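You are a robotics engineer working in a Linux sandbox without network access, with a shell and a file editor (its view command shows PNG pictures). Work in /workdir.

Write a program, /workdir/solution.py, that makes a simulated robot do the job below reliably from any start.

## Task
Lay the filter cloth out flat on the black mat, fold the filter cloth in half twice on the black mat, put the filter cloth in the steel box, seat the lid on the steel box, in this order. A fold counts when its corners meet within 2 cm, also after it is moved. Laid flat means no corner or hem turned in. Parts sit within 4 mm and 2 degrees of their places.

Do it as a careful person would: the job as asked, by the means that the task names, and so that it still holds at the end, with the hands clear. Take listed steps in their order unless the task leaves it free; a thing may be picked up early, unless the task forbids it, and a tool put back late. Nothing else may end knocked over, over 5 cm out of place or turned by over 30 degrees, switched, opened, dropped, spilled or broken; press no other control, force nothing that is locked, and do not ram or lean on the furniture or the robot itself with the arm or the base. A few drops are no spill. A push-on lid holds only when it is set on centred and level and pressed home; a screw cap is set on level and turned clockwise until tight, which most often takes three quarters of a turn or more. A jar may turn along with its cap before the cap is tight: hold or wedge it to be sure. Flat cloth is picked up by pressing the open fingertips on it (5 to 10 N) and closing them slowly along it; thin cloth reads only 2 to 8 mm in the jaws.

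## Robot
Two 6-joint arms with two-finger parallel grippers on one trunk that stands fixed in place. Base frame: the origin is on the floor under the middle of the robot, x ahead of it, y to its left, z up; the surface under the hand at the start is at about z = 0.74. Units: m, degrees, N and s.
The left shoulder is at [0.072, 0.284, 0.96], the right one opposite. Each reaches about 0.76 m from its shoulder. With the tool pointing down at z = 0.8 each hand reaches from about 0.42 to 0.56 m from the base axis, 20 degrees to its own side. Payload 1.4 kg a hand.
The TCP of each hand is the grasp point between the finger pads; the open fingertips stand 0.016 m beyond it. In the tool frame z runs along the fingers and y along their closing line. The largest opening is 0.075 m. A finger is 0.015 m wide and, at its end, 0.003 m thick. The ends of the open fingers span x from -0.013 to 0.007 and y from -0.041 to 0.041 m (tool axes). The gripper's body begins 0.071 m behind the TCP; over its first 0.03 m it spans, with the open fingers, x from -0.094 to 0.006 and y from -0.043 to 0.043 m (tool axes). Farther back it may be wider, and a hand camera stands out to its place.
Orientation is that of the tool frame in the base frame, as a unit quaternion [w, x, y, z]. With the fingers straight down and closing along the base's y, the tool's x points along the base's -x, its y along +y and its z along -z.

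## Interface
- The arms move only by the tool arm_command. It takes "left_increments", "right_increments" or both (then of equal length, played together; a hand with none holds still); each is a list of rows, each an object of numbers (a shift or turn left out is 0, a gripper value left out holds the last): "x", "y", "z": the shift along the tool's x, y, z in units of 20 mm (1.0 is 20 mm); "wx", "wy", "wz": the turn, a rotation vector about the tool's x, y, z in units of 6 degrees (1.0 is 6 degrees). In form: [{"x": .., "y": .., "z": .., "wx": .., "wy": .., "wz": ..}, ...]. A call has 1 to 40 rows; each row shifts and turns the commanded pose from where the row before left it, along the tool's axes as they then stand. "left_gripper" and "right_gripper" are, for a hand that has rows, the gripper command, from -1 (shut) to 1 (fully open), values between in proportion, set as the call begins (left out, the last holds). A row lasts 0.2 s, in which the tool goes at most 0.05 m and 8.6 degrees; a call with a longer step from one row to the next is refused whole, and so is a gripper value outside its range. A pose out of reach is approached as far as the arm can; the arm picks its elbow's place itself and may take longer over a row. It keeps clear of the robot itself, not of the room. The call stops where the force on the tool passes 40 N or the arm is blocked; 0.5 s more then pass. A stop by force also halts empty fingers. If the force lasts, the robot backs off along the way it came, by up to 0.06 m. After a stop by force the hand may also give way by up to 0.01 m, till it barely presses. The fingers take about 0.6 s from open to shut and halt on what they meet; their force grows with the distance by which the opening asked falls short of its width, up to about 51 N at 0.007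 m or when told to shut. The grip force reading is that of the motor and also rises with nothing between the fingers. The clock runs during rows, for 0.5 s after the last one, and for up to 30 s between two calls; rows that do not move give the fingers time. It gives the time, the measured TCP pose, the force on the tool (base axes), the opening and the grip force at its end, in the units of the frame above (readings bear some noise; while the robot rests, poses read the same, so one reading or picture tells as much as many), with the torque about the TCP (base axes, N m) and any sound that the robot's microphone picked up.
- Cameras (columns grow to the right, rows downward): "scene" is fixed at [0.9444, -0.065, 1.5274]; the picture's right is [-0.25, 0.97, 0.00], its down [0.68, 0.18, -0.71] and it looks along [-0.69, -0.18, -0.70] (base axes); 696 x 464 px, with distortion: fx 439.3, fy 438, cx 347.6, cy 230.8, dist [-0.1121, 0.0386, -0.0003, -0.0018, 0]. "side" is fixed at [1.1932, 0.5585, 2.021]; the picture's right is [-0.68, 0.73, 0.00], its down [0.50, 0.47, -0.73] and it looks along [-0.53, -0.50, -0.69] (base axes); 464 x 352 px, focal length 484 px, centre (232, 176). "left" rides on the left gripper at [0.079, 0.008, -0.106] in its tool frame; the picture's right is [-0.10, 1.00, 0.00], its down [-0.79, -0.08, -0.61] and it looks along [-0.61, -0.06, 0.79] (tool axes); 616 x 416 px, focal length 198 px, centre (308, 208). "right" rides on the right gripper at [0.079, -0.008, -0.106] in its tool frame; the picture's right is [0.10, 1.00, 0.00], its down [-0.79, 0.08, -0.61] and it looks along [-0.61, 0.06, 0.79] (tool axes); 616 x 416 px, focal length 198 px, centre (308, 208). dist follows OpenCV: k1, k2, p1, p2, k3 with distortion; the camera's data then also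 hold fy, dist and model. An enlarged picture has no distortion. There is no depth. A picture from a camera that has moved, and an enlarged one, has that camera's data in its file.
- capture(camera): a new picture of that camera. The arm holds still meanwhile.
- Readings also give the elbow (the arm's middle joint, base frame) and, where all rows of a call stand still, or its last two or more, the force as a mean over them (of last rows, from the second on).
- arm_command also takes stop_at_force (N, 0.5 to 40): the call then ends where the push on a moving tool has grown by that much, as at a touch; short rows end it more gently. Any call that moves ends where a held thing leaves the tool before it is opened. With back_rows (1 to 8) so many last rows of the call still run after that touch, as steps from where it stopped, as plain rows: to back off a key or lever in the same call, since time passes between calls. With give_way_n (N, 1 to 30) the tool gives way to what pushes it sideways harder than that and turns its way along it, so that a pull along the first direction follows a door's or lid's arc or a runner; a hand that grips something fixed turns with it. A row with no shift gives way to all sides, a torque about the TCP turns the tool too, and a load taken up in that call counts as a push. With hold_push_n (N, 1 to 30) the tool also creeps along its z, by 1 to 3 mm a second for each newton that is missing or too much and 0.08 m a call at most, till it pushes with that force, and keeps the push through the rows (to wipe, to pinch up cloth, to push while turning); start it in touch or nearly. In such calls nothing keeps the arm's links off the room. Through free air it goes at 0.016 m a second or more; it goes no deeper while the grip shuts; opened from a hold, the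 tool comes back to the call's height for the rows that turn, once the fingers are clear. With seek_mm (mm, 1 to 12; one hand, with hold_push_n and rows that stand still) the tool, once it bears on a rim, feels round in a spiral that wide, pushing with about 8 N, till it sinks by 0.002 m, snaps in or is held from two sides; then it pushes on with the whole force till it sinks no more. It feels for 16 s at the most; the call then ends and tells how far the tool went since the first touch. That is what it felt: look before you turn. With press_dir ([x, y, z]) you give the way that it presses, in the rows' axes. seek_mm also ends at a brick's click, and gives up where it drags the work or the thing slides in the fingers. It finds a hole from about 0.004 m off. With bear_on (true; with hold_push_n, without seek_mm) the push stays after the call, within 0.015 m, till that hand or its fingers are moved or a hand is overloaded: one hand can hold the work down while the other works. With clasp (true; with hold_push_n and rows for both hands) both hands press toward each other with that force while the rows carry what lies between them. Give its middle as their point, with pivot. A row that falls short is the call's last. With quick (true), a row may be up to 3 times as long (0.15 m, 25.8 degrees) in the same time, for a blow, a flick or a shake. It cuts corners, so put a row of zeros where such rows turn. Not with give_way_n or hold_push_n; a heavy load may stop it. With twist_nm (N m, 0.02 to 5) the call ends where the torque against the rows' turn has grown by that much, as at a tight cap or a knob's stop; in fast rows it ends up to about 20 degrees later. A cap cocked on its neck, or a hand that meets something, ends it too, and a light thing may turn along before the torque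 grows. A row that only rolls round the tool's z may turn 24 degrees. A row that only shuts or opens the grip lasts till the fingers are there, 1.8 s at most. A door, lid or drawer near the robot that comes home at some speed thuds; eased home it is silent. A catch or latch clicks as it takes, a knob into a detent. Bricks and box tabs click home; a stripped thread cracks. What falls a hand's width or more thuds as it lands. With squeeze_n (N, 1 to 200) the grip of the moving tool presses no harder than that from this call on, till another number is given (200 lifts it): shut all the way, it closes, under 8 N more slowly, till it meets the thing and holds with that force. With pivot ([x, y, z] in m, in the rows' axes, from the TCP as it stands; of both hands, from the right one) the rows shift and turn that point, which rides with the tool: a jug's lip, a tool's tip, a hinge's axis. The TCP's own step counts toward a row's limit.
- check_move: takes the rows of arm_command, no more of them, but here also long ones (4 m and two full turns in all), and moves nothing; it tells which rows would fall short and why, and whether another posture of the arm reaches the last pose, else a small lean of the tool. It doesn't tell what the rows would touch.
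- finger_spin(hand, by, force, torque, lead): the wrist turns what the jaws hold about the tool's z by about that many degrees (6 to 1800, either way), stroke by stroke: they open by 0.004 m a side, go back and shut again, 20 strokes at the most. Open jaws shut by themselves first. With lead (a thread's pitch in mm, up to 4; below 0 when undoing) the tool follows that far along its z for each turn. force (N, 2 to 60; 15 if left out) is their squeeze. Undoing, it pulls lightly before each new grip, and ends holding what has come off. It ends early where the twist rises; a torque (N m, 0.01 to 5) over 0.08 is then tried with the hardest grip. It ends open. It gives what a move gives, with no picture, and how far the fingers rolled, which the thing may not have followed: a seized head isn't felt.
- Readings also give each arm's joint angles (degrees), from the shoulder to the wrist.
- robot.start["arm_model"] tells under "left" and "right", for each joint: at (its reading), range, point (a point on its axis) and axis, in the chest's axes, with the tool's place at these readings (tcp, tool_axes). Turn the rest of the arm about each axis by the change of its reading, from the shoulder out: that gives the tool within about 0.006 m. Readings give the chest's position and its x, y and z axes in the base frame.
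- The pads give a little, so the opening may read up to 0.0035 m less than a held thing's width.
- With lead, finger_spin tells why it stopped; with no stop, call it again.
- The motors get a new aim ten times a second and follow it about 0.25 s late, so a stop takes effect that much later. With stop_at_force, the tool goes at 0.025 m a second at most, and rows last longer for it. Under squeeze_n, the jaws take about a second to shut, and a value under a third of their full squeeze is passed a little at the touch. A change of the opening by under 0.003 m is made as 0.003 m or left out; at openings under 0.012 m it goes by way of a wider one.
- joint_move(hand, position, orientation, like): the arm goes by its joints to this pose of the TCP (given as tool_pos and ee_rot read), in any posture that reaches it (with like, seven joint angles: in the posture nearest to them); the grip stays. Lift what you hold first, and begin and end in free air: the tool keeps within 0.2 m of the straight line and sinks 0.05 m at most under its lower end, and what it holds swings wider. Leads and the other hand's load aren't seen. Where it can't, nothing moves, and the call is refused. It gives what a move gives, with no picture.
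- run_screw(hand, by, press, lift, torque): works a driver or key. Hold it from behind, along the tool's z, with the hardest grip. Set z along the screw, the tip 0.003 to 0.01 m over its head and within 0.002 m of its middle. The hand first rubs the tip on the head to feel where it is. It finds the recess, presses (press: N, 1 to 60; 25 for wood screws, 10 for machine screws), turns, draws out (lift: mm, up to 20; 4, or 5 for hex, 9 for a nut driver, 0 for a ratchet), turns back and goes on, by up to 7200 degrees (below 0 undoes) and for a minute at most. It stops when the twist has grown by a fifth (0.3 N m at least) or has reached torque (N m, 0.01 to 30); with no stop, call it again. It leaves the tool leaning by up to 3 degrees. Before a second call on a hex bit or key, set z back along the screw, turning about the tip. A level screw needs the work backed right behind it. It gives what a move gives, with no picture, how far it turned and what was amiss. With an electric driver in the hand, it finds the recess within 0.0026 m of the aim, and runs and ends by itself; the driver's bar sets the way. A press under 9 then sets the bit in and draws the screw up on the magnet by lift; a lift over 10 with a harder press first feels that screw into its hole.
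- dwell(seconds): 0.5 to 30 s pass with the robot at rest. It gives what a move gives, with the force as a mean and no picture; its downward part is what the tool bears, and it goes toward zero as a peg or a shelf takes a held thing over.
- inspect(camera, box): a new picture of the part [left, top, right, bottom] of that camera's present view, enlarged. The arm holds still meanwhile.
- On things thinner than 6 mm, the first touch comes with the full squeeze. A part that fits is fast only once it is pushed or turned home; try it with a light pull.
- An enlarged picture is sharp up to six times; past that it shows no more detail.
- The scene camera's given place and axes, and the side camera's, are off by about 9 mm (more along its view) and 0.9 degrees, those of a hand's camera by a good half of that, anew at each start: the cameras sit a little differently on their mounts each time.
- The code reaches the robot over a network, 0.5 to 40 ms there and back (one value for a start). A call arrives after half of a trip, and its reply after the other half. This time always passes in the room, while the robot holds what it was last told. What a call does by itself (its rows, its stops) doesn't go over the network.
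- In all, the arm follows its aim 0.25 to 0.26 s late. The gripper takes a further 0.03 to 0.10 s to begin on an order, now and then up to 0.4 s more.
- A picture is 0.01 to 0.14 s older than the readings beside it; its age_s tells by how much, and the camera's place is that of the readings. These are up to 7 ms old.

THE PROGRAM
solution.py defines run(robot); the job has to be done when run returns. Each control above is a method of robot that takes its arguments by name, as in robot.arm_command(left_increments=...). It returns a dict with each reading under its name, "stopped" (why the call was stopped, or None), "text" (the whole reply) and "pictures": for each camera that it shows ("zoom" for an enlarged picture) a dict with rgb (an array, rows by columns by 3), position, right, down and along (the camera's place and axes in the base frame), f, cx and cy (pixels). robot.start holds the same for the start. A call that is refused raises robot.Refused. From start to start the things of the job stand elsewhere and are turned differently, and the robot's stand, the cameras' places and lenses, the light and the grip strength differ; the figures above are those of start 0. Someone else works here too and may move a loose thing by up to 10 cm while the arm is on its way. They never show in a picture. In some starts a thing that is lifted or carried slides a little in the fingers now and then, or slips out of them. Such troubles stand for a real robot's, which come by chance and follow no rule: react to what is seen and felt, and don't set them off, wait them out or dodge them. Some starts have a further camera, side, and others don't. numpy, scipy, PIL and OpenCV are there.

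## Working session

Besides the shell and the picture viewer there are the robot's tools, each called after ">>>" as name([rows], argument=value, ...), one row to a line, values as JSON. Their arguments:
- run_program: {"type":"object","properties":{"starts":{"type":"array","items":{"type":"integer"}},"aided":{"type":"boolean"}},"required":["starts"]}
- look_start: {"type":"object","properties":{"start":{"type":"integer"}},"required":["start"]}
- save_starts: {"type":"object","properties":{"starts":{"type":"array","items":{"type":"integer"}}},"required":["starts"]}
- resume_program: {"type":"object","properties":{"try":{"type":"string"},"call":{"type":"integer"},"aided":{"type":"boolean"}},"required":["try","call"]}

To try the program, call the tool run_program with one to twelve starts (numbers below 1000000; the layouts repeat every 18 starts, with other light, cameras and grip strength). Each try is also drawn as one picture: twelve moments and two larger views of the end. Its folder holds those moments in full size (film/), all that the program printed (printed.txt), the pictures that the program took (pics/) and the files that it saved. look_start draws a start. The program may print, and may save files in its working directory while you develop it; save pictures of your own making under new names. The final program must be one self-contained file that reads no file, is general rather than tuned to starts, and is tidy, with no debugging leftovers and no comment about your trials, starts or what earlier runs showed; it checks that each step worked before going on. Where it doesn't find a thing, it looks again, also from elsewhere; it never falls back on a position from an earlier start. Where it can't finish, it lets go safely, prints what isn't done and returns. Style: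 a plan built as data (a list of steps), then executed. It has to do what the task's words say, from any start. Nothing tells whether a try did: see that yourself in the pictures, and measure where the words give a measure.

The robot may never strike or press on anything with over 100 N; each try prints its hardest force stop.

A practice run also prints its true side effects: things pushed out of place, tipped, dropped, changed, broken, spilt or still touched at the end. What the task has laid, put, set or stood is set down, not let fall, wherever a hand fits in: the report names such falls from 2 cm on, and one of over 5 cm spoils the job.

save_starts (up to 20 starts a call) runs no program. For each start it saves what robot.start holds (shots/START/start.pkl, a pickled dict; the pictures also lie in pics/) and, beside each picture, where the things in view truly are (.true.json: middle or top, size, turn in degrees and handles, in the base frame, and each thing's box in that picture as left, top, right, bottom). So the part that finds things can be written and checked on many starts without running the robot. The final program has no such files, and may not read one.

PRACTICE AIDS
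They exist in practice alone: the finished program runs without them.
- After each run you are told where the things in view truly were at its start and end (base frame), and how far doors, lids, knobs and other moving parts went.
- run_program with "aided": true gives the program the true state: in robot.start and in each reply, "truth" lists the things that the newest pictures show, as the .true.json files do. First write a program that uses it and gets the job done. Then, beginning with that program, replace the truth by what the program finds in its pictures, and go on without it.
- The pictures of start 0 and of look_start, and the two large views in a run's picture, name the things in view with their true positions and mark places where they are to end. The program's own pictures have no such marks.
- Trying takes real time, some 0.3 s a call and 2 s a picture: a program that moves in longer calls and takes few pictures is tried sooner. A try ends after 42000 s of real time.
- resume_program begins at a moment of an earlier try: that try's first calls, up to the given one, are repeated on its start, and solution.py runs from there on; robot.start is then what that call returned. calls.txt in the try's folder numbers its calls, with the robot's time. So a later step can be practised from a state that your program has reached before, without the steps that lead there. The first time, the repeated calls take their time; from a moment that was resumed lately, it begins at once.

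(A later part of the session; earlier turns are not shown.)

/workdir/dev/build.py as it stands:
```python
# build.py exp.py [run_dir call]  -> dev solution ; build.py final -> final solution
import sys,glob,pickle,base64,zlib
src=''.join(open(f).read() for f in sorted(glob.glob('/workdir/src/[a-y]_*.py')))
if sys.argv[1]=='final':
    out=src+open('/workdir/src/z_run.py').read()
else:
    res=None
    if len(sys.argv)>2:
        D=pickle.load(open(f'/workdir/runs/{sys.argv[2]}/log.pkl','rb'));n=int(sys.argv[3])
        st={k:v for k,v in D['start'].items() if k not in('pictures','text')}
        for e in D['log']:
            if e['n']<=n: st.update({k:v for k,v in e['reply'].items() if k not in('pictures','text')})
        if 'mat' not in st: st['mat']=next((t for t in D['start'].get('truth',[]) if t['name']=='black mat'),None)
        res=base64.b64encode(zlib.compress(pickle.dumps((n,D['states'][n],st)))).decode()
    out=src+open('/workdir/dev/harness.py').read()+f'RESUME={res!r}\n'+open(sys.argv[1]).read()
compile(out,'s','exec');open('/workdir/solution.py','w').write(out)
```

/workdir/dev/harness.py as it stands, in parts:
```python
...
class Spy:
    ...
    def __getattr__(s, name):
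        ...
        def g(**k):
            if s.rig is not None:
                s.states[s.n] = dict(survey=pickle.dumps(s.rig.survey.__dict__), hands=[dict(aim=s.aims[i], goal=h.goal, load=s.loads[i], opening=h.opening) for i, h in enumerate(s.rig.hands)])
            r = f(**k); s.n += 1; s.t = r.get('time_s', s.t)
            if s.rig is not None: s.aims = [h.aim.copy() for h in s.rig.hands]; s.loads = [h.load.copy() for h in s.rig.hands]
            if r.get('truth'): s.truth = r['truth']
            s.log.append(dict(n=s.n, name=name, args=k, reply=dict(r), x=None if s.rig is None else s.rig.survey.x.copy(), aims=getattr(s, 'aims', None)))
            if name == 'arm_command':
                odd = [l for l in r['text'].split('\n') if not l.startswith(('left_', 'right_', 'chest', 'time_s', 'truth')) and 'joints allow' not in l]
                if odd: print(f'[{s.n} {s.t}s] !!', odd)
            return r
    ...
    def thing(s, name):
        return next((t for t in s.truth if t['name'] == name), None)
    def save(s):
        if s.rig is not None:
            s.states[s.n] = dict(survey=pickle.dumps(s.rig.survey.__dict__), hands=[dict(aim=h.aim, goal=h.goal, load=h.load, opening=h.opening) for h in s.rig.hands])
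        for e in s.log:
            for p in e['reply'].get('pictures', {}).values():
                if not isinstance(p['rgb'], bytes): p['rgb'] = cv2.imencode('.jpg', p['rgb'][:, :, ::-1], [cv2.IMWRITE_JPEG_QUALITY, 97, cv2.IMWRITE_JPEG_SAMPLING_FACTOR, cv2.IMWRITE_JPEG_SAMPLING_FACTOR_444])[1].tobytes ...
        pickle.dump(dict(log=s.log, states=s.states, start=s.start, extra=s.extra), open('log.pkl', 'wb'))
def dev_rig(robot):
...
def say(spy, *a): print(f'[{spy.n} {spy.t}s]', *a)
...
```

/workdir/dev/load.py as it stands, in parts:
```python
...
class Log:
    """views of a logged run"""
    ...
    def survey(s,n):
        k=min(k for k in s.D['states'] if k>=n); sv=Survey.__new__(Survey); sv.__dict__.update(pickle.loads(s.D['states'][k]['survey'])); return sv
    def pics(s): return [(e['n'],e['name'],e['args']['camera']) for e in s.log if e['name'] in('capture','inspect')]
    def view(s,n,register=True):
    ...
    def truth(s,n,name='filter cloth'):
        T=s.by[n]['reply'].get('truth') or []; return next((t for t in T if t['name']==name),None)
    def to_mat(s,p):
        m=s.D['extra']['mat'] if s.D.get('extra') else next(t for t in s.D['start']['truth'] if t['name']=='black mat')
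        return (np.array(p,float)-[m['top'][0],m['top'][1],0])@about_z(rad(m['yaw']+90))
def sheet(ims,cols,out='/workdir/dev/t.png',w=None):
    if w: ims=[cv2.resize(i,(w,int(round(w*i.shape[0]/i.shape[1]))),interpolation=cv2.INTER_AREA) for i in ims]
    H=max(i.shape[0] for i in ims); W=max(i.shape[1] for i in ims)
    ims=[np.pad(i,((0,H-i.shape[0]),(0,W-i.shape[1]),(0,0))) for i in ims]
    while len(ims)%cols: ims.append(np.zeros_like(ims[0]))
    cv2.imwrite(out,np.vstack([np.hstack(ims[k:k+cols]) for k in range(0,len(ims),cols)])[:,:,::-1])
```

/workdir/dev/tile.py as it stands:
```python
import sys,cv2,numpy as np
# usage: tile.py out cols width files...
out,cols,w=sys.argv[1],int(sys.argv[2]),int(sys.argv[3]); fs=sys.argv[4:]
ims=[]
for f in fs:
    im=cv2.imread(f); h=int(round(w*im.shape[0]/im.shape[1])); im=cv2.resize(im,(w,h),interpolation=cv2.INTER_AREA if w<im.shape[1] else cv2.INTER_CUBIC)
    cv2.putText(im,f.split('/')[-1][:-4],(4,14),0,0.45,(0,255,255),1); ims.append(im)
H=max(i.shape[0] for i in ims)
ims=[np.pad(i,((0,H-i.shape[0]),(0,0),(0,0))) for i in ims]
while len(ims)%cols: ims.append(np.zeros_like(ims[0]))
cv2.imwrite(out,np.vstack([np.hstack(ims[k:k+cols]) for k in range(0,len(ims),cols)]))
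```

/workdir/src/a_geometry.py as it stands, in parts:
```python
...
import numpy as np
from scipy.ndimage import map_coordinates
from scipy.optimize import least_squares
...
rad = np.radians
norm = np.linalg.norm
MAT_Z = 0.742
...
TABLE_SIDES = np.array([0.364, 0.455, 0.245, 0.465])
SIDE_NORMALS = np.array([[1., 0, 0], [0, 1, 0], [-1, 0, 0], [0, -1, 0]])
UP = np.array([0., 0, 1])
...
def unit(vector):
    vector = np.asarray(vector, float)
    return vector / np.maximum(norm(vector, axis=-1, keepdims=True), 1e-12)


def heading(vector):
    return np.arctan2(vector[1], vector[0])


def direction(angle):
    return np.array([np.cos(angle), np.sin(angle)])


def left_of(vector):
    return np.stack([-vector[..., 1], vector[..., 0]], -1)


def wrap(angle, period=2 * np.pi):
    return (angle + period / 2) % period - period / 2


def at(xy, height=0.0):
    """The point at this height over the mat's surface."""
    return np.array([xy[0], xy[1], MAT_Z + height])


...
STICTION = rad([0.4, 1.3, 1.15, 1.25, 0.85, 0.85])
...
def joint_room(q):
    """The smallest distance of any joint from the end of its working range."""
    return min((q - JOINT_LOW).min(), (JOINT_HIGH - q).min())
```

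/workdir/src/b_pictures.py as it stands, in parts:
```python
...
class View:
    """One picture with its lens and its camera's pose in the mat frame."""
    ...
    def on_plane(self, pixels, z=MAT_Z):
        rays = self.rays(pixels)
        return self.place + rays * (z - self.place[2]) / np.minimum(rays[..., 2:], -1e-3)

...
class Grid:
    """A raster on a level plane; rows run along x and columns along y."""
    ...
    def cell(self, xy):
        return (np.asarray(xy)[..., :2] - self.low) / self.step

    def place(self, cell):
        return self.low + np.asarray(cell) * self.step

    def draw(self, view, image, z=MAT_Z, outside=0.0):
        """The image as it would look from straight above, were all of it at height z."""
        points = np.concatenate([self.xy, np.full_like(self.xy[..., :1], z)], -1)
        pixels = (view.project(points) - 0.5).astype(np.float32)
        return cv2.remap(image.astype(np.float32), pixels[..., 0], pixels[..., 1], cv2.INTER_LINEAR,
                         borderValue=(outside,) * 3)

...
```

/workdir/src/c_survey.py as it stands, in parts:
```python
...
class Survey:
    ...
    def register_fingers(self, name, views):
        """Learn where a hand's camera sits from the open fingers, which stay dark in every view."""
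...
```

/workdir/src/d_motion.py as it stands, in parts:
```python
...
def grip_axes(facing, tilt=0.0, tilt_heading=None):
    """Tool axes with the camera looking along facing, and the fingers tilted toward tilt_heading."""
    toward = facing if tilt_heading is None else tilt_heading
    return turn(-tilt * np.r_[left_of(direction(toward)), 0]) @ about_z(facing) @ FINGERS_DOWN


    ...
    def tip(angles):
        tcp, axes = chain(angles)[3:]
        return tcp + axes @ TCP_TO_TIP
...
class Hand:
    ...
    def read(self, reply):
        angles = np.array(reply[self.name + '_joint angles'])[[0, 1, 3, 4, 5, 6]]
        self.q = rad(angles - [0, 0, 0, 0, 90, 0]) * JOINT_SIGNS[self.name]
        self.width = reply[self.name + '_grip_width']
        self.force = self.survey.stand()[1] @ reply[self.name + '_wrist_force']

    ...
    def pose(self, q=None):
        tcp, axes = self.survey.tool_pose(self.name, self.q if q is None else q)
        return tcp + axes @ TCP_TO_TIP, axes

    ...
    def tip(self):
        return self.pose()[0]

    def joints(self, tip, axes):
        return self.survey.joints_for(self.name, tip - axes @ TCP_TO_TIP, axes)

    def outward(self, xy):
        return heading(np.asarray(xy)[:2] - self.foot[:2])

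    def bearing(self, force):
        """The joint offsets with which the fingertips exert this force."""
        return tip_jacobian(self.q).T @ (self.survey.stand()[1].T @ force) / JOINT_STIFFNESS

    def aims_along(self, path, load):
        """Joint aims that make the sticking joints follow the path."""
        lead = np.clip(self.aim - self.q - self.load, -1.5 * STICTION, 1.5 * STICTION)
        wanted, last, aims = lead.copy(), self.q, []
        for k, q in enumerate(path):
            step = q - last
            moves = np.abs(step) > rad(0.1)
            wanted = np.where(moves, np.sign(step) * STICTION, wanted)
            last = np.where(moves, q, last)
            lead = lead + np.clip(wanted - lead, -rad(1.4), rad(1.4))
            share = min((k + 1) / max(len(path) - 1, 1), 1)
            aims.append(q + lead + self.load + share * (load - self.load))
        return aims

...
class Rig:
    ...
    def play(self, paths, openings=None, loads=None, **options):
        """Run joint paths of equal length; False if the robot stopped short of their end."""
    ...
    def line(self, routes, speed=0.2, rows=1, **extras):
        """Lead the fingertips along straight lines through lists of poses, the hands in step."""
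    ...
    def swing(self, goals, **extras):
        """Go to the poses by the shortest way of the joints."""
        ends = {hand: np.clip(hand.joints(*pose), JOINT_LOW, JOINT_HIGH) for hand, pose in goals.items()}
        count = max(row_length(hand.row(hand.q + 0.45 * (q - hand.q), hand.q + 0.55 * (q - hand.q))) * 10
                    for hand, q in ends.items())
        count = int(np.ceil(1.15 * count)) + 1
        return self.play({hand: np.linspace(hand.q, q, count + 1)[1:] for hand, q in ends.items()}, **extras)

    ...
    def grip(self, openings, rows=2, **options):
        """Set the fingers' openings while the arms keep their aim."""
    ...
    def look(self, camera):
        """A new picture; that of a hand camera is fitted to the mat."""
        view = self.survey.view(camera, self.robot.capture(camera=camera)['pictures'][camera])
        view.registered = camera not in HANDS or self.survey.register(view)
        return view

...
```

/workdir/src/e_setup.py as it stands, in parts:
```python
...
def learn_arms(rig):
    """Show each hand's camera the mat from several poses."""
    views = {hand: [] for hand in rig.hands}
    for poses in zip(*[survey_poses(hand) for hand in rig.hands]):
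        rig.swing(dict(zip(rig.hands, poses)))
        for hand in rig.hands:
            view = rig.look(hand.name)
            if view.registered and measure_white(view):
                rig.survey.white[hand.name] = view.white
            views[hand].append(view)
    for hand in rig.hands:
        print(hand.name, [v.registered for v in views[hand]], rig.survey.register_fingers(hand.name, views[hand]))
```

View /workdir/dev/t.png

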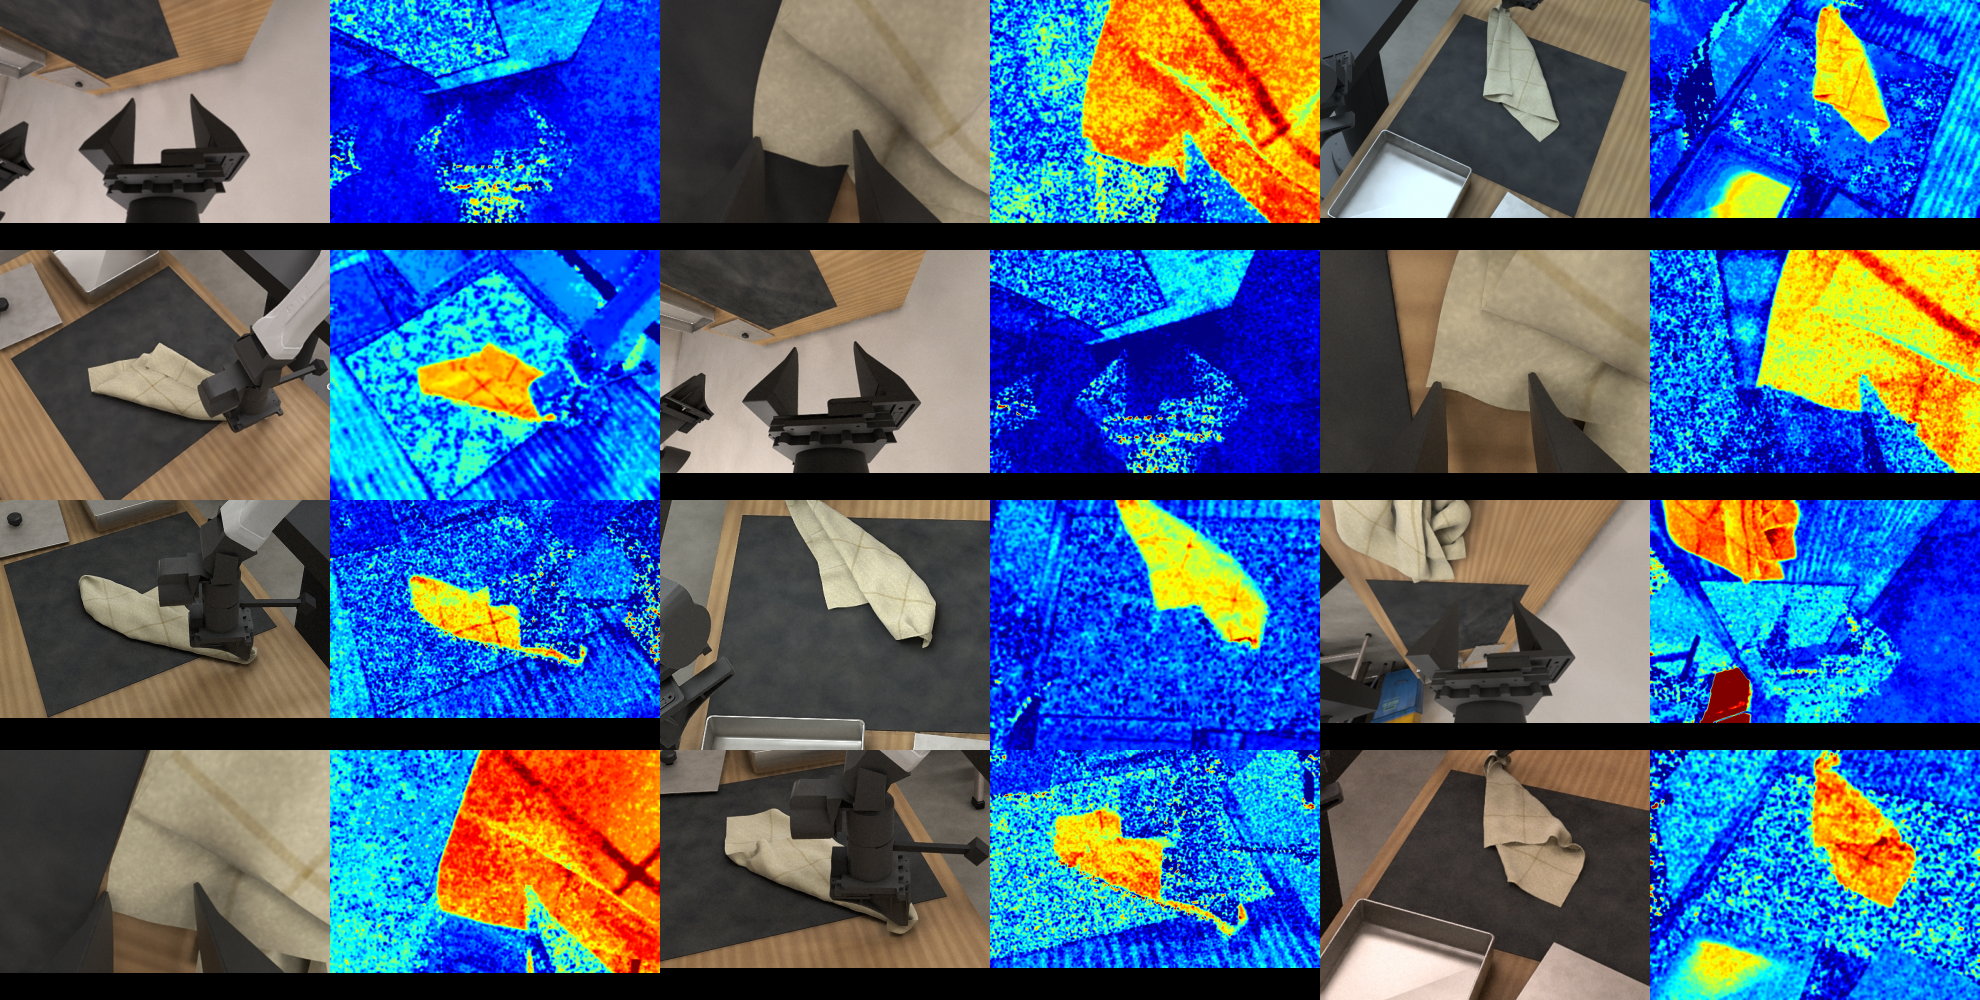

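```bash
cd /workdir; cat > src/f_cloth_vision.py <<'E'


# ---------------------------------------------------------------- seeing the cloth

TABLE_GRID = Grid((-0.30, -0.47), (0.37, 0.50), 0.001)


def disc(radius):
    return cv2.getStructuringElement(cv2.MORPH_ELLIPSE, (2 * radius + 1,) * 2)


def largest_patch(mask):
    """The outline of the mask's largest patch as (row, column) cells, and the patch with its holes filled."""
    outlines = cv2.findContours(np.uint8(mask), cv2.RETR_EXTERNAL, cv2.CHAIN_APPROX_NONE)[0]
    filled = np.zeros(mask.shape, np.uint8)
    if not outlines:
        return np.zeros((0, 2)), filled > 0
    outline = max(outlines, key=cv2.contourArea)
    return outline[:, 0, ::-1], cv2.drawContours(filled, [outline], 0, 1, -1) > 0


def table_pixels(view):
    """Where the view shows the table top or what lies on it."""
    rows, columns = view.rgb.shape[:2]
    pixels = np.stack(np.meshgrid(np.arange(2, columns, 4), np.arange(2, rows, 4)), -1)
    xy = view.on_plane(pixels)[..., :2]
    on_table = (xy @ SIDE_NORMALS[:, :2].T < TABLE_SIDES + [-0.005, 0.03, 0.03, 0]).all(-1)
    return cv2.resize(np.uint8(on_table), (columns, rows), interpolation=cv2.INTER_NEAREST) > 0


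def cloth_pixels(view):
    """Where the view shows the cloth: bright, and of a hue that no blend of wood and grey has."""
    logs = np.log(cv2.GaussianBlur(view.rgb.astype(np.float32), (0, 0), 2.0) + 4)
    tint = logs[..., :2] - logs[..., 1:] - view.white
    hue, light = tint[..., 1] - 1.47 * tint[..., 0], view.logs[..., 1]
    usable = table_pixels(view) & (view.rgb.max(-1) < 250)
    plain = usable & (hue < 0.055)
    if plain.sum() > 2000:
        hue = hue - np.median(hue[plain])
    hued = usable & (hue > 0.045) & (tint[..., 1] > 0.08)
    sure = cv2.erode(np.uint8(hued), disc(4)) > 0
    if sure.sum() < 30:
        return np.zeros(light.shape, bool)
    bright = light > np.percentile(light[sure], 60) - 0.5
    core = cv2.morphologyEx(np.uint8(hued & bright), cv2.MORPH_OPEN, disc(2))
    rim = (cv2.dilate(core, disc(3)) > 0) & bright & (view.tint()[..., 0] < 0.14) & (tint[..., 1] > 0.09)
    mask = np.uint8(rim | (cv2.erode(core, disc(2)) > 0) | sure & (cv2.dilate(core, disc(8)) > 0))
    return cv2.medianBlur(cv2.morphologyEx(mask, cv2.MORPH_CLOSE, disc(2)), 3) > 0


class Outline:
    """The cloth's outline on the mat's plane, as points a millimetre apart, counter-clockwise."""

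    def __init__(self, mask):
        cells, self.mask = largest_patch(mask)
        self.area = self.mask.sum() * TABLE_GRID.step ** 2
        self.points = np.zeros((0, 2))
        if self.area > 5e-4:
            xy = gaussian_filter1d(TABLE_GRID.place(cells), 1.0, axis=0, mode='wrap')
            xy = xy if cv2.contourArea(np.float32(xy), True) > 0 else xy[::-1]
            along = np.r_[0, np.cumsum(norm(np.diff(xy, axis=0), axis=1))]
            self.points = np.stack([np.interp(np.arange(0, along[-1], 0.001), along, c) for c in xy.T], 1)
            self.middle = TABLE_GRID.place(np.argwhere(self.mask).mean(0))

    def corners(self, arm=22):
        """The pointed places of the outline."""
        count = len(self.points)
        if count < 4 * arm:
            return []
        ahead, behind = (unit(np.roll(self.points, -k, 0) - self.points) for k in (arm, -arm))
        angles = np.arctan2((left_of(ahead) * behind).sum(1), (ahead * behind).sum(1)) % (2 * np.pi)
        peaks = np.flatnonzero((angles == minimum_filter1d(angles, arm, mode='wrap')) & (angles < rad(135)))
        return [Corner(np.roll(self.points, -k, 0)) for k in peaks]


class Corner:
    """A pointed place of an outline that starts there: its apex, its sides and how square it is."""

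    def __init__(self, points):
        self.sides, self.runs, anchors, wobble = [], [], [], 0
        for stretch in (points[1:], points[:0:-1]):
            near = stretch[4:32]
            anchor, way = near.mean(0), np.linalg.svd(near - near.mean(0))[2][0]
            way = way * np.sign(way @ (near[-1] - near[0]))
            wobble = max(wobble, np.abs((near - anchor) @ left_of(way)).max())
            astray = np.abs((stretch - anchor) @ left_of(way)) > 0.003 + 0.12 * (stretch - anchor) @ way * (
                np.arange(len(stretch)) > 18)
            self.runs.append(0.001 * (4 + np.argmax(astray[4:])))
            self.sides.append(way)
            anchors.append(anchor)
        steps = np.linalg.lstsq(np.transpose([self.sides[0], -self.sides[1]]), anchors[1] - anchors[0], rcond=None)[0]
        crossing = anchors[0] + steps[0] * self.sides[0]
        self.blunt = norm(points - crossing, axis=1).min()
        self.xy = crossing if self.blunt < 0.004 else points[0]
        self.inward = unit(self.sides[0] + self.sides[1])
        self.angle = np.arccos(np.clip(self.sides[0] @ self.sides[1], -1, 1))
        self.doubt = (((self.angle - np.pi / 2) / rad(12)) ** 2 + (max(self.blunt - 0.001, 0) / 0.0015) ** 2
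                      + (wobble / 0.0015) ** 2)


def cloth_outline(view, z=MAT_Z + 0.001):
    return Outline(TABLE_GRID.draw(view, cloth_pixels(view), z) > 0.5)
E
sed -i 's/^from scipy.ndimage import map_coordinates/from scipy.ndimage import gaussian_filter1d, map_coordinates, minimum_filter1d/' src/a_geometry.py
cat >> dev/load.py <<'E'
def top(v,o=None,C=None,low=(-.26,-.24),high=(.24,.46),cs=True):
    g=TABLE_GRID; im=np.ascontiguousarray(g.draw(v,v.rgb,MAT_Z+.001).astype(np.uint8))
    P=lambda p:tuple(int(round(k)) for k in g.cell(p)[::-1])
    if o is not None and len(o.points):
        cv2.polylines(im,[np.int32(np.round(g.cell(o.points)[:,::-1]))],True,(0,255,0),1)
        for c in (o.corners() if cs else []):
            cv2.line(im,P(c.xy),P(c.xy+.02*c.inward),(0,255,255),1); cv2.putText(im,f'{c.doubt:.0f}',P(c.xy-.015*c.inward),0,.45,(255,255,0) if c.doubt<4 else (0,200,255))
    if C is not None:
        for i,p in enumerate(C): cv2.circle(im,P(p),4,(255,0,0),1)
    a,b=g.cell(low).astype(int),g.cell(high).astype(int)
    return np.ascontiguousarray(im[a[0]:b[0],a[1]:b[1]])
E
cat > dev/an15.py <<'E'
exec(open('/workdir/dev/load.py').read())
ims=[]
for run,ns in (('005_start5',(2,9,64,66)),('005_start15',(2,9,53,55)),('005_start16',(2,9,64,66))):
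    G=Log(run); P=G.pics()
    idx={int(f.split('/')[-1][:3]):i for i,f in enumerate(sorted(f for f in glob.glob(f'/workdir/runs/{run}/pics/*.png') if '/000_' not in f))}
    for n in ns:
        v=G.view(P[idx[n]][0]); t0=time.time(); o=cloth_outline(v); o.corners(); print(time.time()-t0)
        T=G.truth(P[idx[n]][0]) or G.truth(P[idx[n]-1][0])
        ims.append(top(v,o,None if T is None else G.to_mat(T['own_corners']),low=(-.26,-.14),high=(.2,.46)))
sheet(ims,4,w=490)
E
python3 dev/an15.py && echo ok
```

```text
0.08899068832397461
0.05986142158508301
0.06492424011230469
0.04981708526611328
0.05719184875488281
0.05580258369445801
0.061002254486083984
0.04758715629577637
0.05718851089477539
0.06303834915161133
0.06385612487792969
0.04804682731628418
ok
```

View /workdir/dev/t.png

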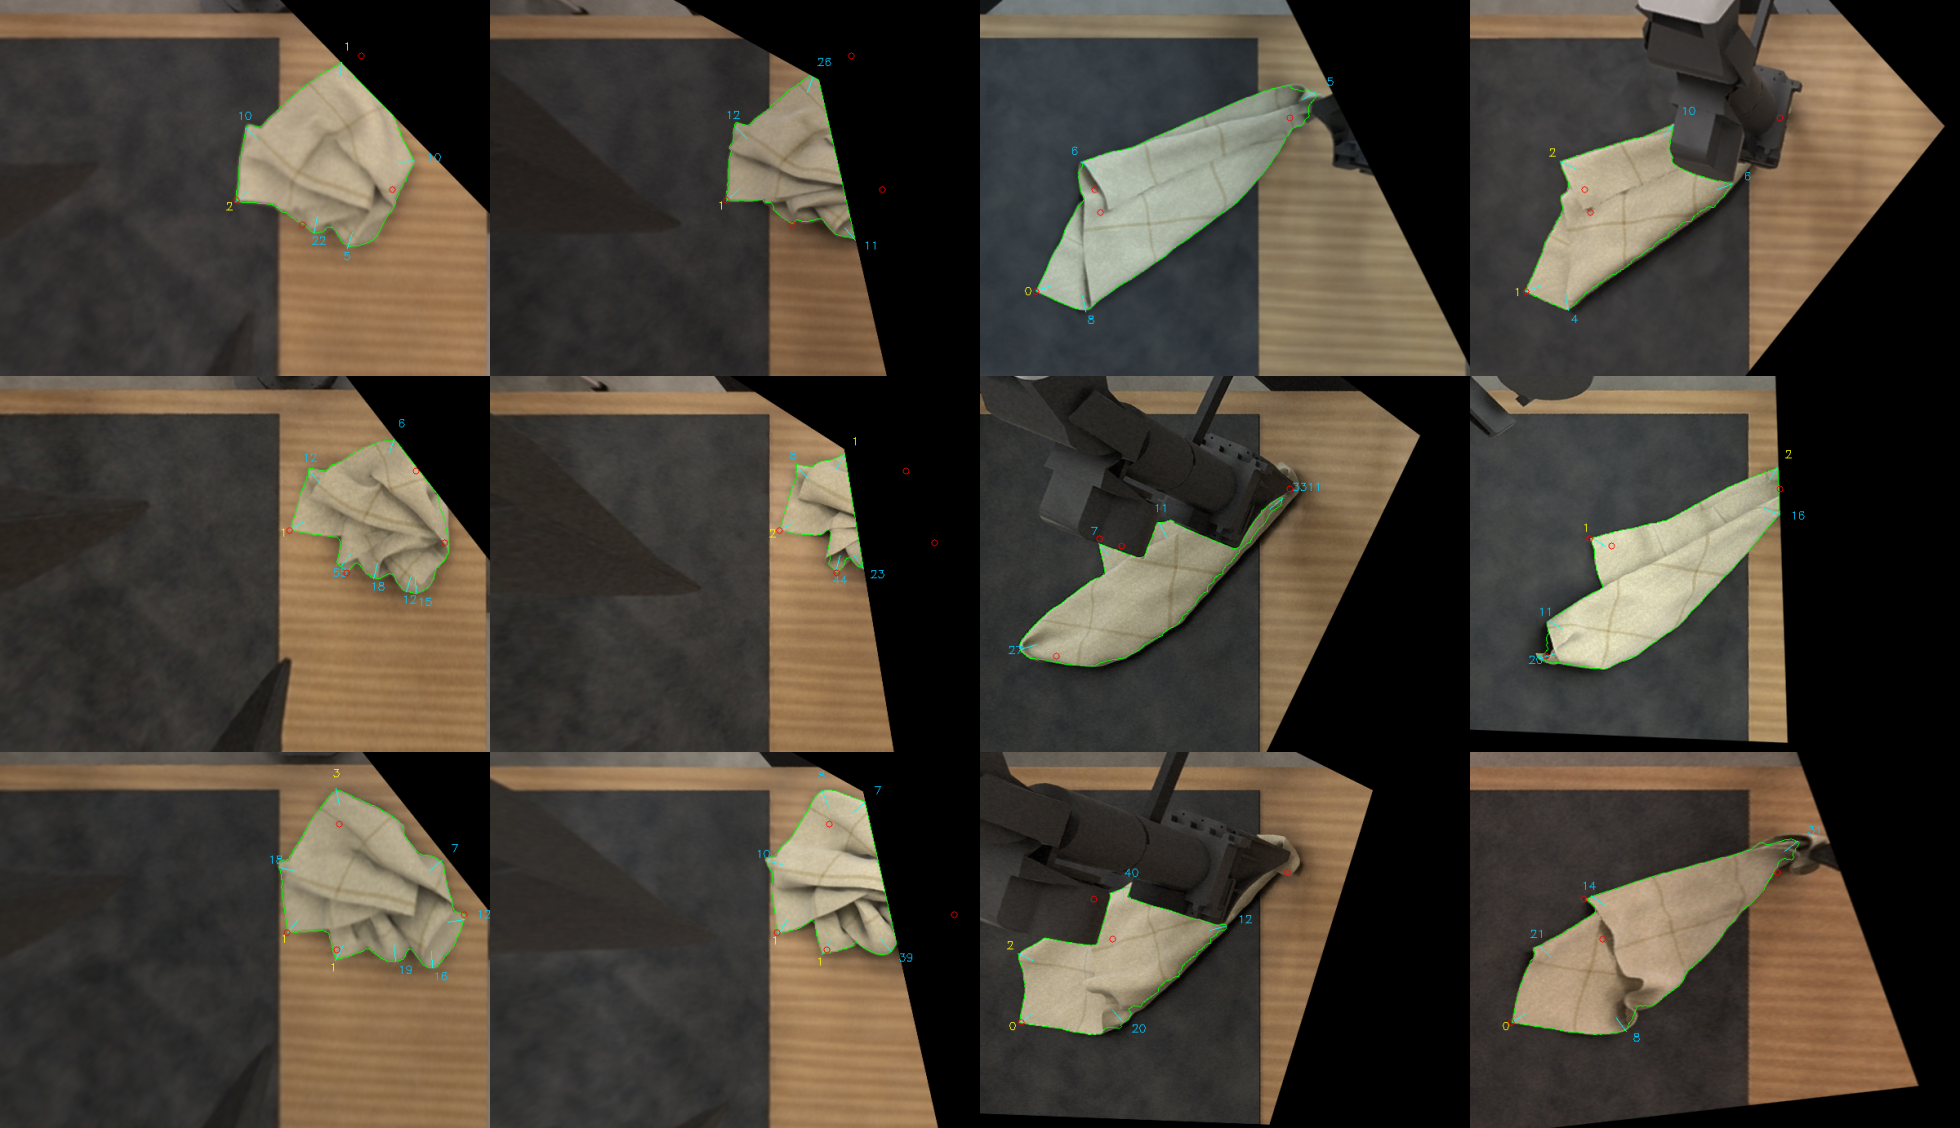

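```bash
cd /workdir; python3 - <<'E'
s=open('src/e_setup.py').read()
s=s.replace("""        print(hand.name, [v.registered for v in views[hand]], rig.survey.register_fingers(hand.name, views[hand]))""","""        rig.survey.register_fingers(hand.name, views[hand])""")
open('src/e_setup.py','w').write(s)
s=open('src/d_motion.py').read()
s=s.replace("""            wanted = np.where(moves, np.sign(step) * STICTION, wanted)
""","""            wanted = np.where(moves, np.sign(step) * STICTION, wanted)
            wanted = np.where(np.abs(load) > 0.5 * STICTION, np.sign(load) * STICTION, wanted)
""")
open('src/d_motion.py','w').write(s)
s=open('dev/build.py').read()
s=s.replace("+open(sys.argv[1]).read()","+open('/workdir/dev/xl.py').read()+open(sys.argv[1]).read()")
open('dev/build.py','w').write(s)
s=open('dev/harness.py').read()
s=s.replace("extra=s.extra)","extra=dict(mat=s.mat, more=s.extra))")
s=s.replace("if odd: print(f'[{s.n} {s.t}s] !!', odd)","if odd: print(f'[{s.n} {s.t}s] !!', ' '.join(odd)[:110])")
open('dev/harness.py','w').write(s)
E
cat > dev/xl.py <<'E'
def show(spy,h,tag): say(spy,tag,h.name,'tip',(h.tip*1e3).round(),'err',((h.tip-h.pose(h.goal)[0])*1e3).round(),'F',h.force.round(),'w',h.width)
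def reach_axes(h,tip,facing=None,least=0,room=rad(4),level=True):
    way=h.outward(tip)
    for tilt in rad(np.arange(least,95,2)):
        for f in ([way] if facing is None else [way+wrap(facing-way,np.pi)]):
            A=grip_axes(f,tilt,None if level else way)
            if joint_room(h.joints(tip,A))>room: return A
    return None
def corners(spy,rig):
    for cam in('right','left','scene','side'):
        spy.capture(camera=cam)
        if spy.thing('filter cloth'): break
    return to_mat(spy,spy.thing('filter cloth')['own_corners'])
def park(rig,hands):
    rig.swing({h:(at((-.2,.36 if h.name=='left' else -.36),.27),grip_axes(-.6 if h.name=='left' else .6,rad(15))) for h in hands})
def relook(spy,rig,h,xy):
    v=rig.look(h.name); cs=cloth_outline(v).corners()
    cs=[c for c in cs if norm(c.xy-xy)<.03]
    return (min(cs,key=lambda c:norm(c.xy-xy)) if cs else None),v
def snap(spy,rig,h,m=.05):
    v=View.__new__(View)
    return spy.inspect(camera=h.name,box=[228,130,388,238])
def press(spy,rig,jobs,force=7):
    def low(A): return 0.007*abs(A[2,0])
    rig.line({h:[(at(xy,.02),A)] for h,(xy,A,o) in jobs.items()},openings={h:j[2] for h,j in jobs.items()},rows=3)
    rig.line({h:[(at(xy,.001+low(A)),A)] for h,(xy,A,o) in jobs.items()},speed=.04)
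    rig.play({h:[h.goal]*2 for h in jobs},loads={h:h.bearing(-force*UP) for h in jobs})
E
cat > dev/x3.py <<'E'
def experiment(spy,rig,resumed):
    learn_arms(rig); L,R=rig.hands
    park(rig,[R]); rng=np.random.default_rng(int(spy.mat['top'][0]*1000+abs(spy.start['left_tool_pos'][0]*1e4)))
    C=corners(spy,rig); xy=C[2,:2]; inward=direction(rad(120))
    combos=[(o,i,f) for o,i in ((.03,.01),(.04,.01),(.05,.01),(.04,-.006),(.04,.018)) for f in (5,10)]
    for k in rng.permutation(len(combos)):
        op,inset,force=combos[k]
        A=reach_axes(L,at(xy),heading(left_of(inward)))
        rig.line({L:[(at(xy+.02*inward,.10),A)]},openings={L:op})
        c,v=relook(spy,rig,L,xy)
        if c is None:
            xy=corners(spy,rig)[2,:2]; c,v=relook(spy,rig,L,xy)
            if c is None: say(spy,'lost'); return
        T=to_mat(spy,spy.thing('filter cloth')['own_corners'])[2]
        xy,inward=c.xy,c.inward; p=xy+inward*(inset+op/2); A=reach_axes(L,at(p),heading(left_of(inward)))
        press(spy,rig,{L:(p,A,op)},force); tip,B=L.pose(); lean=np.degrees(B[2,1]*np.sign(B[:2,1]@inward)); F=L.force[2]
        t0=spy.t; rig.grip({L:0},rows=5,squeeze_n=30); w=L.width; t1=spy.t
        rig.line({L:[(at(p,.03),A)]},speed=.1); snap(spy,rig,L)
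        print(f'o{op*1e3:.0f} i{inset*1e3:.0f} f{force}: w {w*1e3:.1f} {L.width*1e3:.1f} | doubt {c.doubt:.0f} err {((xy-T[:2])*1e3).round()} z{(tip[2]-MAT_Z)*1e3:.1f} along {(tip[:2]-p)@inward*1e3:.0f} lean {lean:.1f} F{F:.0f} t{t1-t0:.1f}')
        rig.line({L:[(at(p-.012*inward,.008),A)]},speed=.1); rig.grip({L:.04},rows=3)
        rig.line({L:[(at(p,.04),A)]})
E
python3 dev/build.py dev/x3.py
```

```text
(no output)
```

>>> run_program(starts=[1,3,5,7,10,17], aided=true)

```text
start 1: the program ran to its end; ended at 152 s after 128 calls; force stops 0; side effects: none; picture: runs/006_start1/film.png
truly, at the start (base frame, m): filter cloth middle [0.336, 0.196, 0.759], its own corners [[0.384, 0.274, 0.742], [0.355, 0.116, 0.743], [0.354, 0.059, 0.743], [0.232, 0.208, 0.741]], 28% lying open; black mat top [0.43, -0.07, 0.742], turned -90.0 degrees; cloth box top [0.33, -0.387, 0.744], turned -90.0 degrees; steel lid middle [0.659, -0.388, 0.757], turned -176.0 degrees; steel box middle [0.33, -0.387, 0.765], turned -90.0 degrees
truly, at the end (base frame, m): filter cloth middle [0.386, 0.119, 0.754], its own corners [[0.369, 0.235, 0.751], [0.38, 0.107, 0.743], [0.412, -0.021, 0.747], [0.279, 0.141, 0.741]], 33% lying open; black mat top [0.43, -0.07, 0.742], turned -90.0 degrees; cloth box top [0.33, -0.387, 0.744], turned -90.0 degrees; steel lid middle [0.659, -0.388, 0.757], turned -176.0 degrees; steel box middle [0.33, -0.387, 0.765], turned -90.0 degrees
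[21 28.7s] !! stopped in row 3 (left hand): the held thing left the tool; the commanded pose is now the measured one
o40 i10 f10: w 0.0 0.0 | doubt 0 err [-1. -1.] z-1.4 along 6 lean 1.0 F13 t6.4
o40 i-6 f10: w 2.2 2.2 | doubt 2 err [-1.  2.] z-1.5 along 4 lean 0.8 F16 t3.3
o40 i10 f5: w 1.7 1.7 | doubt 4 err [1. 0.] z-1.5 along 4 lean 0.5 F7 t3.1
[56 67.2s] !! stopped in row 3 (left hand): the held thing left the tool; the commanded pose is now the measured one
o30 i10 f5: w 0.0 0.0 | doubt 1 err [-1.  2.] z-1.6 along 4 lean 0.7 F7 t2.7
[67 83.3s] !! stopped in row 3 (left hand): the held thing left the tool; the commanded pose is now the measured one
o40 i18 f10: w 0.0 0.0 | doubt 1 err [-0.  2.] z-2.3 along 3 lean 0.6 F13 t6.3
[78 95.8s] !! stopped in row 3 (left hand): the held thing left the tool; the commanded pose is now the measured one
o40 i18 f5: w 0.0 0.0 | doubt 0 err [ 1. -0.] z-1.7 along 1 lean -0.0 F9 t3.1
o50 i10 f10: w 3.4 3.1 | doubt 2 err [-2.  1.] z-2.4 along 3 lean 0.4 F13 t3.8
o40 i-6 f5: w 2.5 2.5 | doubt 19 err [-6.  4.] z-1.6 along 3 lean 0.4 F9 t3.3
o30 i10 f10: w 8.1 3.1 | doubt 8 err [18. -7.] z-1.7 along 3 lean 0.4 F13 t2.7
o50 i10 f5: w 4.2 4.2 | doubt 2 err [ 23. -16.] z-1.0 along 5 lean 0.7 F7 t3.6

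start 3: the program ran to its end; ended at 100 s after 86 calls; force stops 0; side effects: none; picture: runs/006_start3/film.png
truly, at the start (base frame, m): filter cloth middle [0.426, 0.22, 0.758], its own corners [[0.47, 0.3, 0.743], [0.491, 0.154, 0.742], [0.448, 0.093, 0.743], [0.374, 0.223, 0.744]], 27% lying open; black mat top [0.53, -0.07, 0.742], turned -90.0 degrees; cloth box top [0.43, -0.387, 0.744], turned -90.0 degrees; steel lid middle [0.705, -0.352, 0.758], turned -28.0 degrees; steel box middle [0.43, -0.387, 0.765], turned -90.0 degrees
truly, at the end (base frame, m): filter cloth middle [0.44, 0.199, 0.755], its own corners [[0.471, 0.292, 0.744], [0.515, 0.161, 0.741], [0.494, 0.071, 0.743], [0.372, 0.221, 0.744]], 34% lying open; black mat top [0.53, -0.07, 0.742], turned -90.0 degrees; cloth box top [0.43, -0.387, 0.744], turned -90.0 degrees; steel lid middle [0.705, -0.352, 0.758], turned -28.0 degrees; steel box middle [0.43, -0.387, 0.765], turned -90.0 degrees
[21 26.2s] !! stopped in row 3 (left hand): the held thing left the tool; the commanded pose is now the measured one
o50 i10 f5: w 0.0 0.0 | doubt 0 err [0. 1.] z0.5 along 4 lean 0.9 F9 t3.6
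[32 39.4s] !! stopped in row 3 (left hand): the held thing left the tool; the commanded pose is now the measured one
o30 i10 f10: w 0.0 0.0 | doubt 2 err [-1.  3.] z-0.6 along 3 lean 0.4 F12 t2.7
[43 52.8s] !! stopped in row 3 (left hand): the held thing left the tool; the commanded pose is now the measured one
o40 i18 f5: w 0.0 0.0 | doubt 1 err [-1.  1.] z-0.1 along 1 lean 0.0 F8 t3.2
[54 66.5s] !! stopped in row 3 (left hand): the held thing left the tool; the commanded pose is now the measured one
o40 i18 f10: w 0.0 0.0 | doubt 2 err [-1.  3.] z-1.2 along 3 lean 0.5 F14 t3.2
o40 i-6 f10: w 2.0 2.0 | doubt 2 err [-0.  3.] z-1.5 along 0 lean 0.1 F13 t2.9
o50 i10 f10: w 2.3 2.3 | doubt 4 err [3. 0.] z-2.1 along -1 lean 0.0 F15 t3.7
[86 99.4s] lost

start 5: the program ran to its end; ended at 124 s after 106 calls; force stops 0; side effects: none; picture: runs/006_start5/film.png
truly, at the start (base frame, m): filter cloth middle [0.428, 0.245, 0.755], its own corners [[0.451, 0.319, 0.742], [0.494, 0.209, 0.741], [0.464, 0.128, 0.743], [0.287, 0.281, 0.741]], 29% lying open; black mat top [0.48, -0.02, 0.742], turned -90.0 degrees; cloth box top [0.38, -0.337, 0.744], turned -90.0 degrees; steel lid middle [0.647, -0.348, 0.757], turned 171.0 degrees; steel box middle [0.38, -0.337, 0.765], turned -90.0 degrees
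truly, at the end (base frame, m): filter cloth middle [0.465, 0.194, 0.754], its own corners [[0.445, 0.299, 0.743], [0.522, 0.219, 0.741], [0.561, 0.087, 0.743], [0.312, 0.171, 0.743]], 35% lying open; black mat top [0.48, -0.02, 0.742], turned -90.0 degrees; cloth box top [0.38, -0.337, 0.744], turned -90.0 degrees; steel lid middle [0.647, -0.348, 0.757], turned 171.0 degrees; steel box middle [0.38, -0.337, 0.765], turned -90.0 degrees
[21 28.2s] !! stopped in row 3 (left hand): the held thing left the tool; the commanded pose is now the measured one
o40 i10 f10: w 0.0 0.0 | doubt 0 err [-0.  2.] z-0.2 along 1 lean 0.3 F14 t6.4
o50 i10 f5: w 2.1 2.1 | doubt 1 err [-1.  1.] z0.3 along 3 lean 0.6 F8 t3.7
o40 i10 f5: w 2.3 2.3 | doubt 2 err [-1.  1.] z-0.3 along 2 lean 0.1 F8 t3.1
o40 i18 f10: w 2.1 2.1 | doubt 5 err [-1. -0.] z-0.8 along 1 lean 0.1 F15 t3.3
o30 i10 f5: w 2.1 2.1 | doubt 2 err [-1.  2.] z0.1 along 1 lean 0.2 F7 t2.7
o50 i10 f10: w 2.5 2.5 | doubt 7 err [-2.  5.] z-0.3 along 1 lean 0.3 F13 t4.1
o30 i10 f10: w 2.7 2.7 | doubt 20 err [-21. -16.] z-0.3 along 4 lean 0.8 F14 t2.5
o40 i-6 f5: w 3.4 3.0 | doubt 11 err [-36.  -8.] z0.7 along 3 lean 0.5 F9 t3.4
[106 123.7s] lost

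start 7: the program ran to its end; ended at 100 s after 84 calls; force stops 0; side effects: none; picture: runs/006_start7/film.png
truly, at the start (base frame, m): filter cloth middle [0.343, 0.367, 0.756], its own corners [[0.364, 0.458, 0.742], [0.421, 0.341, 0.741], [0.404, 0.249, 0.741], [0.205, 0.378, 0.741]], 30% lying open; black mat top [0.43, 0.03, 0.742], turned -90.0 degrees; cloth box top [0.33, -0.287, 0.744], turned -90.0 degrees; steel lid middle [0.623, -0.29, 0.757], turned -103.0 degrees; steel box middle [0.33, -0.287, 0.765], turned -90.0 degrees
truly, at the end (base frame, m): filter cloth middle [0.365, 0.338, 0.754], its own corners [[0.362, 0.448, 0.742], [0.438, 0.362, 0.741], [0.45, 0.233, 0.743], [0.196, 0.344, 0.741]], 42% lying open; black mat top [0.43, 0.03, 0.742], turned -90.0 degrees; cloth box top [0.33, -0.287, 0.744], turned -90.0 degrees; steel lid middle [0.623, -0.29, 0.757], turned -103.0 degrees; steel box middle [0.33, -0.287, 0.765], turned -90.0 degrees
o40 i-6 f10: w 2.1 1.9 | doubt 0 err [0. 2.] z-2.2 along 1 lean 0.2 F14 t3.0
o40 i10 f10: w 1.9 1.9 | doubt 2 err [3. 4.] z-2.1 along 1 lean 0.3 F13 t3.7
o50 i10 f5: w 0.0 0.0 | doubt 2 err [2. 2.] z-1.4 along 2 lean 0.3 F6 t6.3
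o40 i18 f10: w 2.1 2.1 | doubt 4 err [-1.  2.] z-2.2 along 4 lean 0.7 F13 t3.0
o40 i10 f5: w 2.3 2.3 | doubt 0 err [0. 1.] z-1.4 along 1 lean 0.2 F6 t2.9
o40 i-6 f5: w 2.5 2.5 | doubt 21 err [-2.  2.] z-1.0 along 0 lean -0.1 F10 t3.1
[84 99.6s] lost

start 10: the program ran to its end; ended at 30 s after 29 calls; force stops 0; side effects: none; picture: runs/006_start10/film.png
truly, at the start (base frame, m): filter cloth middle [0.313, 0.327, 0.757], its own corners [[0.341, 0.419, 0.743], [0.386, 0.278, 0.741], [0.375, 0.209, 0.743], [0.198, 0.303, 0.741]], 27% lying open; black mat top [0.43, 0.03, 0.742], turned -90.0 degrees; cloth box top [0.33, -0.287, 0.744], turned -90.0 degrees; steel lid middle [0.639, -0.254, 0.758], turned 104.0 degrees; steel box middle [0.33, -0.287, 0.765], turned -90.0 degrees
truly, at the end (base frame, m): filter cloth middle [0.319, 0.32, 0.756], its own corners [[0.341, 0.418, 0.743], [0.4, 0.294, 0.741], [0.383, 0.231, 0.743], [0.184, 0.304, 0.741]], 30% lying open; black mat top [0.43, 0.03, 0.742], turned -90.0 degrees; cloth box top [0.33, -0.287, 0.744], turned -90.0 degrees; steel lid middle [0.639, -0.254, 0.758], turned 104.0 degrees; steel box middle [0.33, -0.287, 0.765], turned -90.0 degrees
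o40 i10 f5: w 2.0 2.0 | doubt 0 err [-0.  1.] z-0.5 along 4 lean 0.9 F7 t3.6
[29 30.2s] lost

start 17: the program ran to its end; ended at 146 s after 119 calls; force stops 0; side effects: none; picture: runs/006_start17/film.png
truly, at the start (base frame, m): filter cloth middle [0.399, 0.304, 0.757], its own corners [[0.391, 0.382, 0.743], [0.477, 0.292, 0.741], [0.479, 0.201, 0.743], [0.255, 0.291, 0.741]], 29% lying open; black mat top [0.48, 0.03, 0.742], turned -90.0 degrees; cloth box top [0.38, -0.287, 0.744], turned -90.0 degrees; steel lid middle [0.642, -0.254, 0.758], turned -76.0 degrees; steel box middle [0.38, -0.287, 0.765], turned -90.0 degrees
truly, at the end (base frame, m): filter cloth middle [0.467, 0.281, 0.753], its own corners [[0.399, 0.356, 0.743], [0.508, 0.335, 0.741], [0.587, 0.226, 0.743], [0.319, 0.215, 0.744]], 39% lying open; black mat top [0.48, 0.03, 0.742], turned -90.0 degrees; cloth box top [0.38, -0.287, 0.744], turned -90.0 degrees; steel lid middle [0.642, -0.254, 0.758], turned -76.0 degrees; steel box middle [0.38, -0.287, 0.765], turned -90.0 degrees
o30 i10 f5: w 0.0 0.0 | doubt 1 err [-2.  0.] z-0.3 along 4 lean 0.6 F7 t6.3
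o30 i10 f10: w 1.9 1.7 | doubt 2 err [-1.  1.] z-2.2 along 4 lean 0.5 F12 t2.7
o40 i10 f10: w 2.1 2.1 | doubt 2 err [-2. -0.] z-2.4 along 2 lean 0.3 F11 t3.1
o40 i18 f5: w 0.0 0.0 | doubt 4 err [ 5. -3.] z-1.7 along 3 lean 0.6 F8 t6.3
o40 i-6 f10: w 2.3 2.1 | doubt 1 err [-1. -0.] z-3.5 along 4 lean 0.8 F13 t3.0
o40 i-6 f5: w 2.1 2.1 | doubt 1 err [2. 4.] z-2.8 along 4 lean 0.8 F8 t3.0
[89 112.4s] !! stopped in row 3 (left hand): the held thing left the tool; the commanded pose is now the measured one
o50 i10 f5: w 0.0 0.0 | doubt 3 err [2. 5.] z-3.1 along 2 lean 0.5 F10 t6.4
[100 125.8s] !! stopped in row 4 (left hand): the held thing left the tool; the commanded pose is now the measured one
o40 i18 f10: w 0.0 0.0 | doubt 1 err [-6.  2.] z-3.8 along 5 lean 1.0 F12 t3.1
o50 i10 f10: w 2.1 2.1 | doubt 0 err [-0.  1.] z-4.2 along 7 lean 1.2 F12 t3.6
[119 145.5s] lost
```

```bash
cd /workdir; python3 dev/tile.py dev/t.png 7 280 runs/006_start{1,3,7,17}/pics/*zoom*.png
```

```text
(no output)
```

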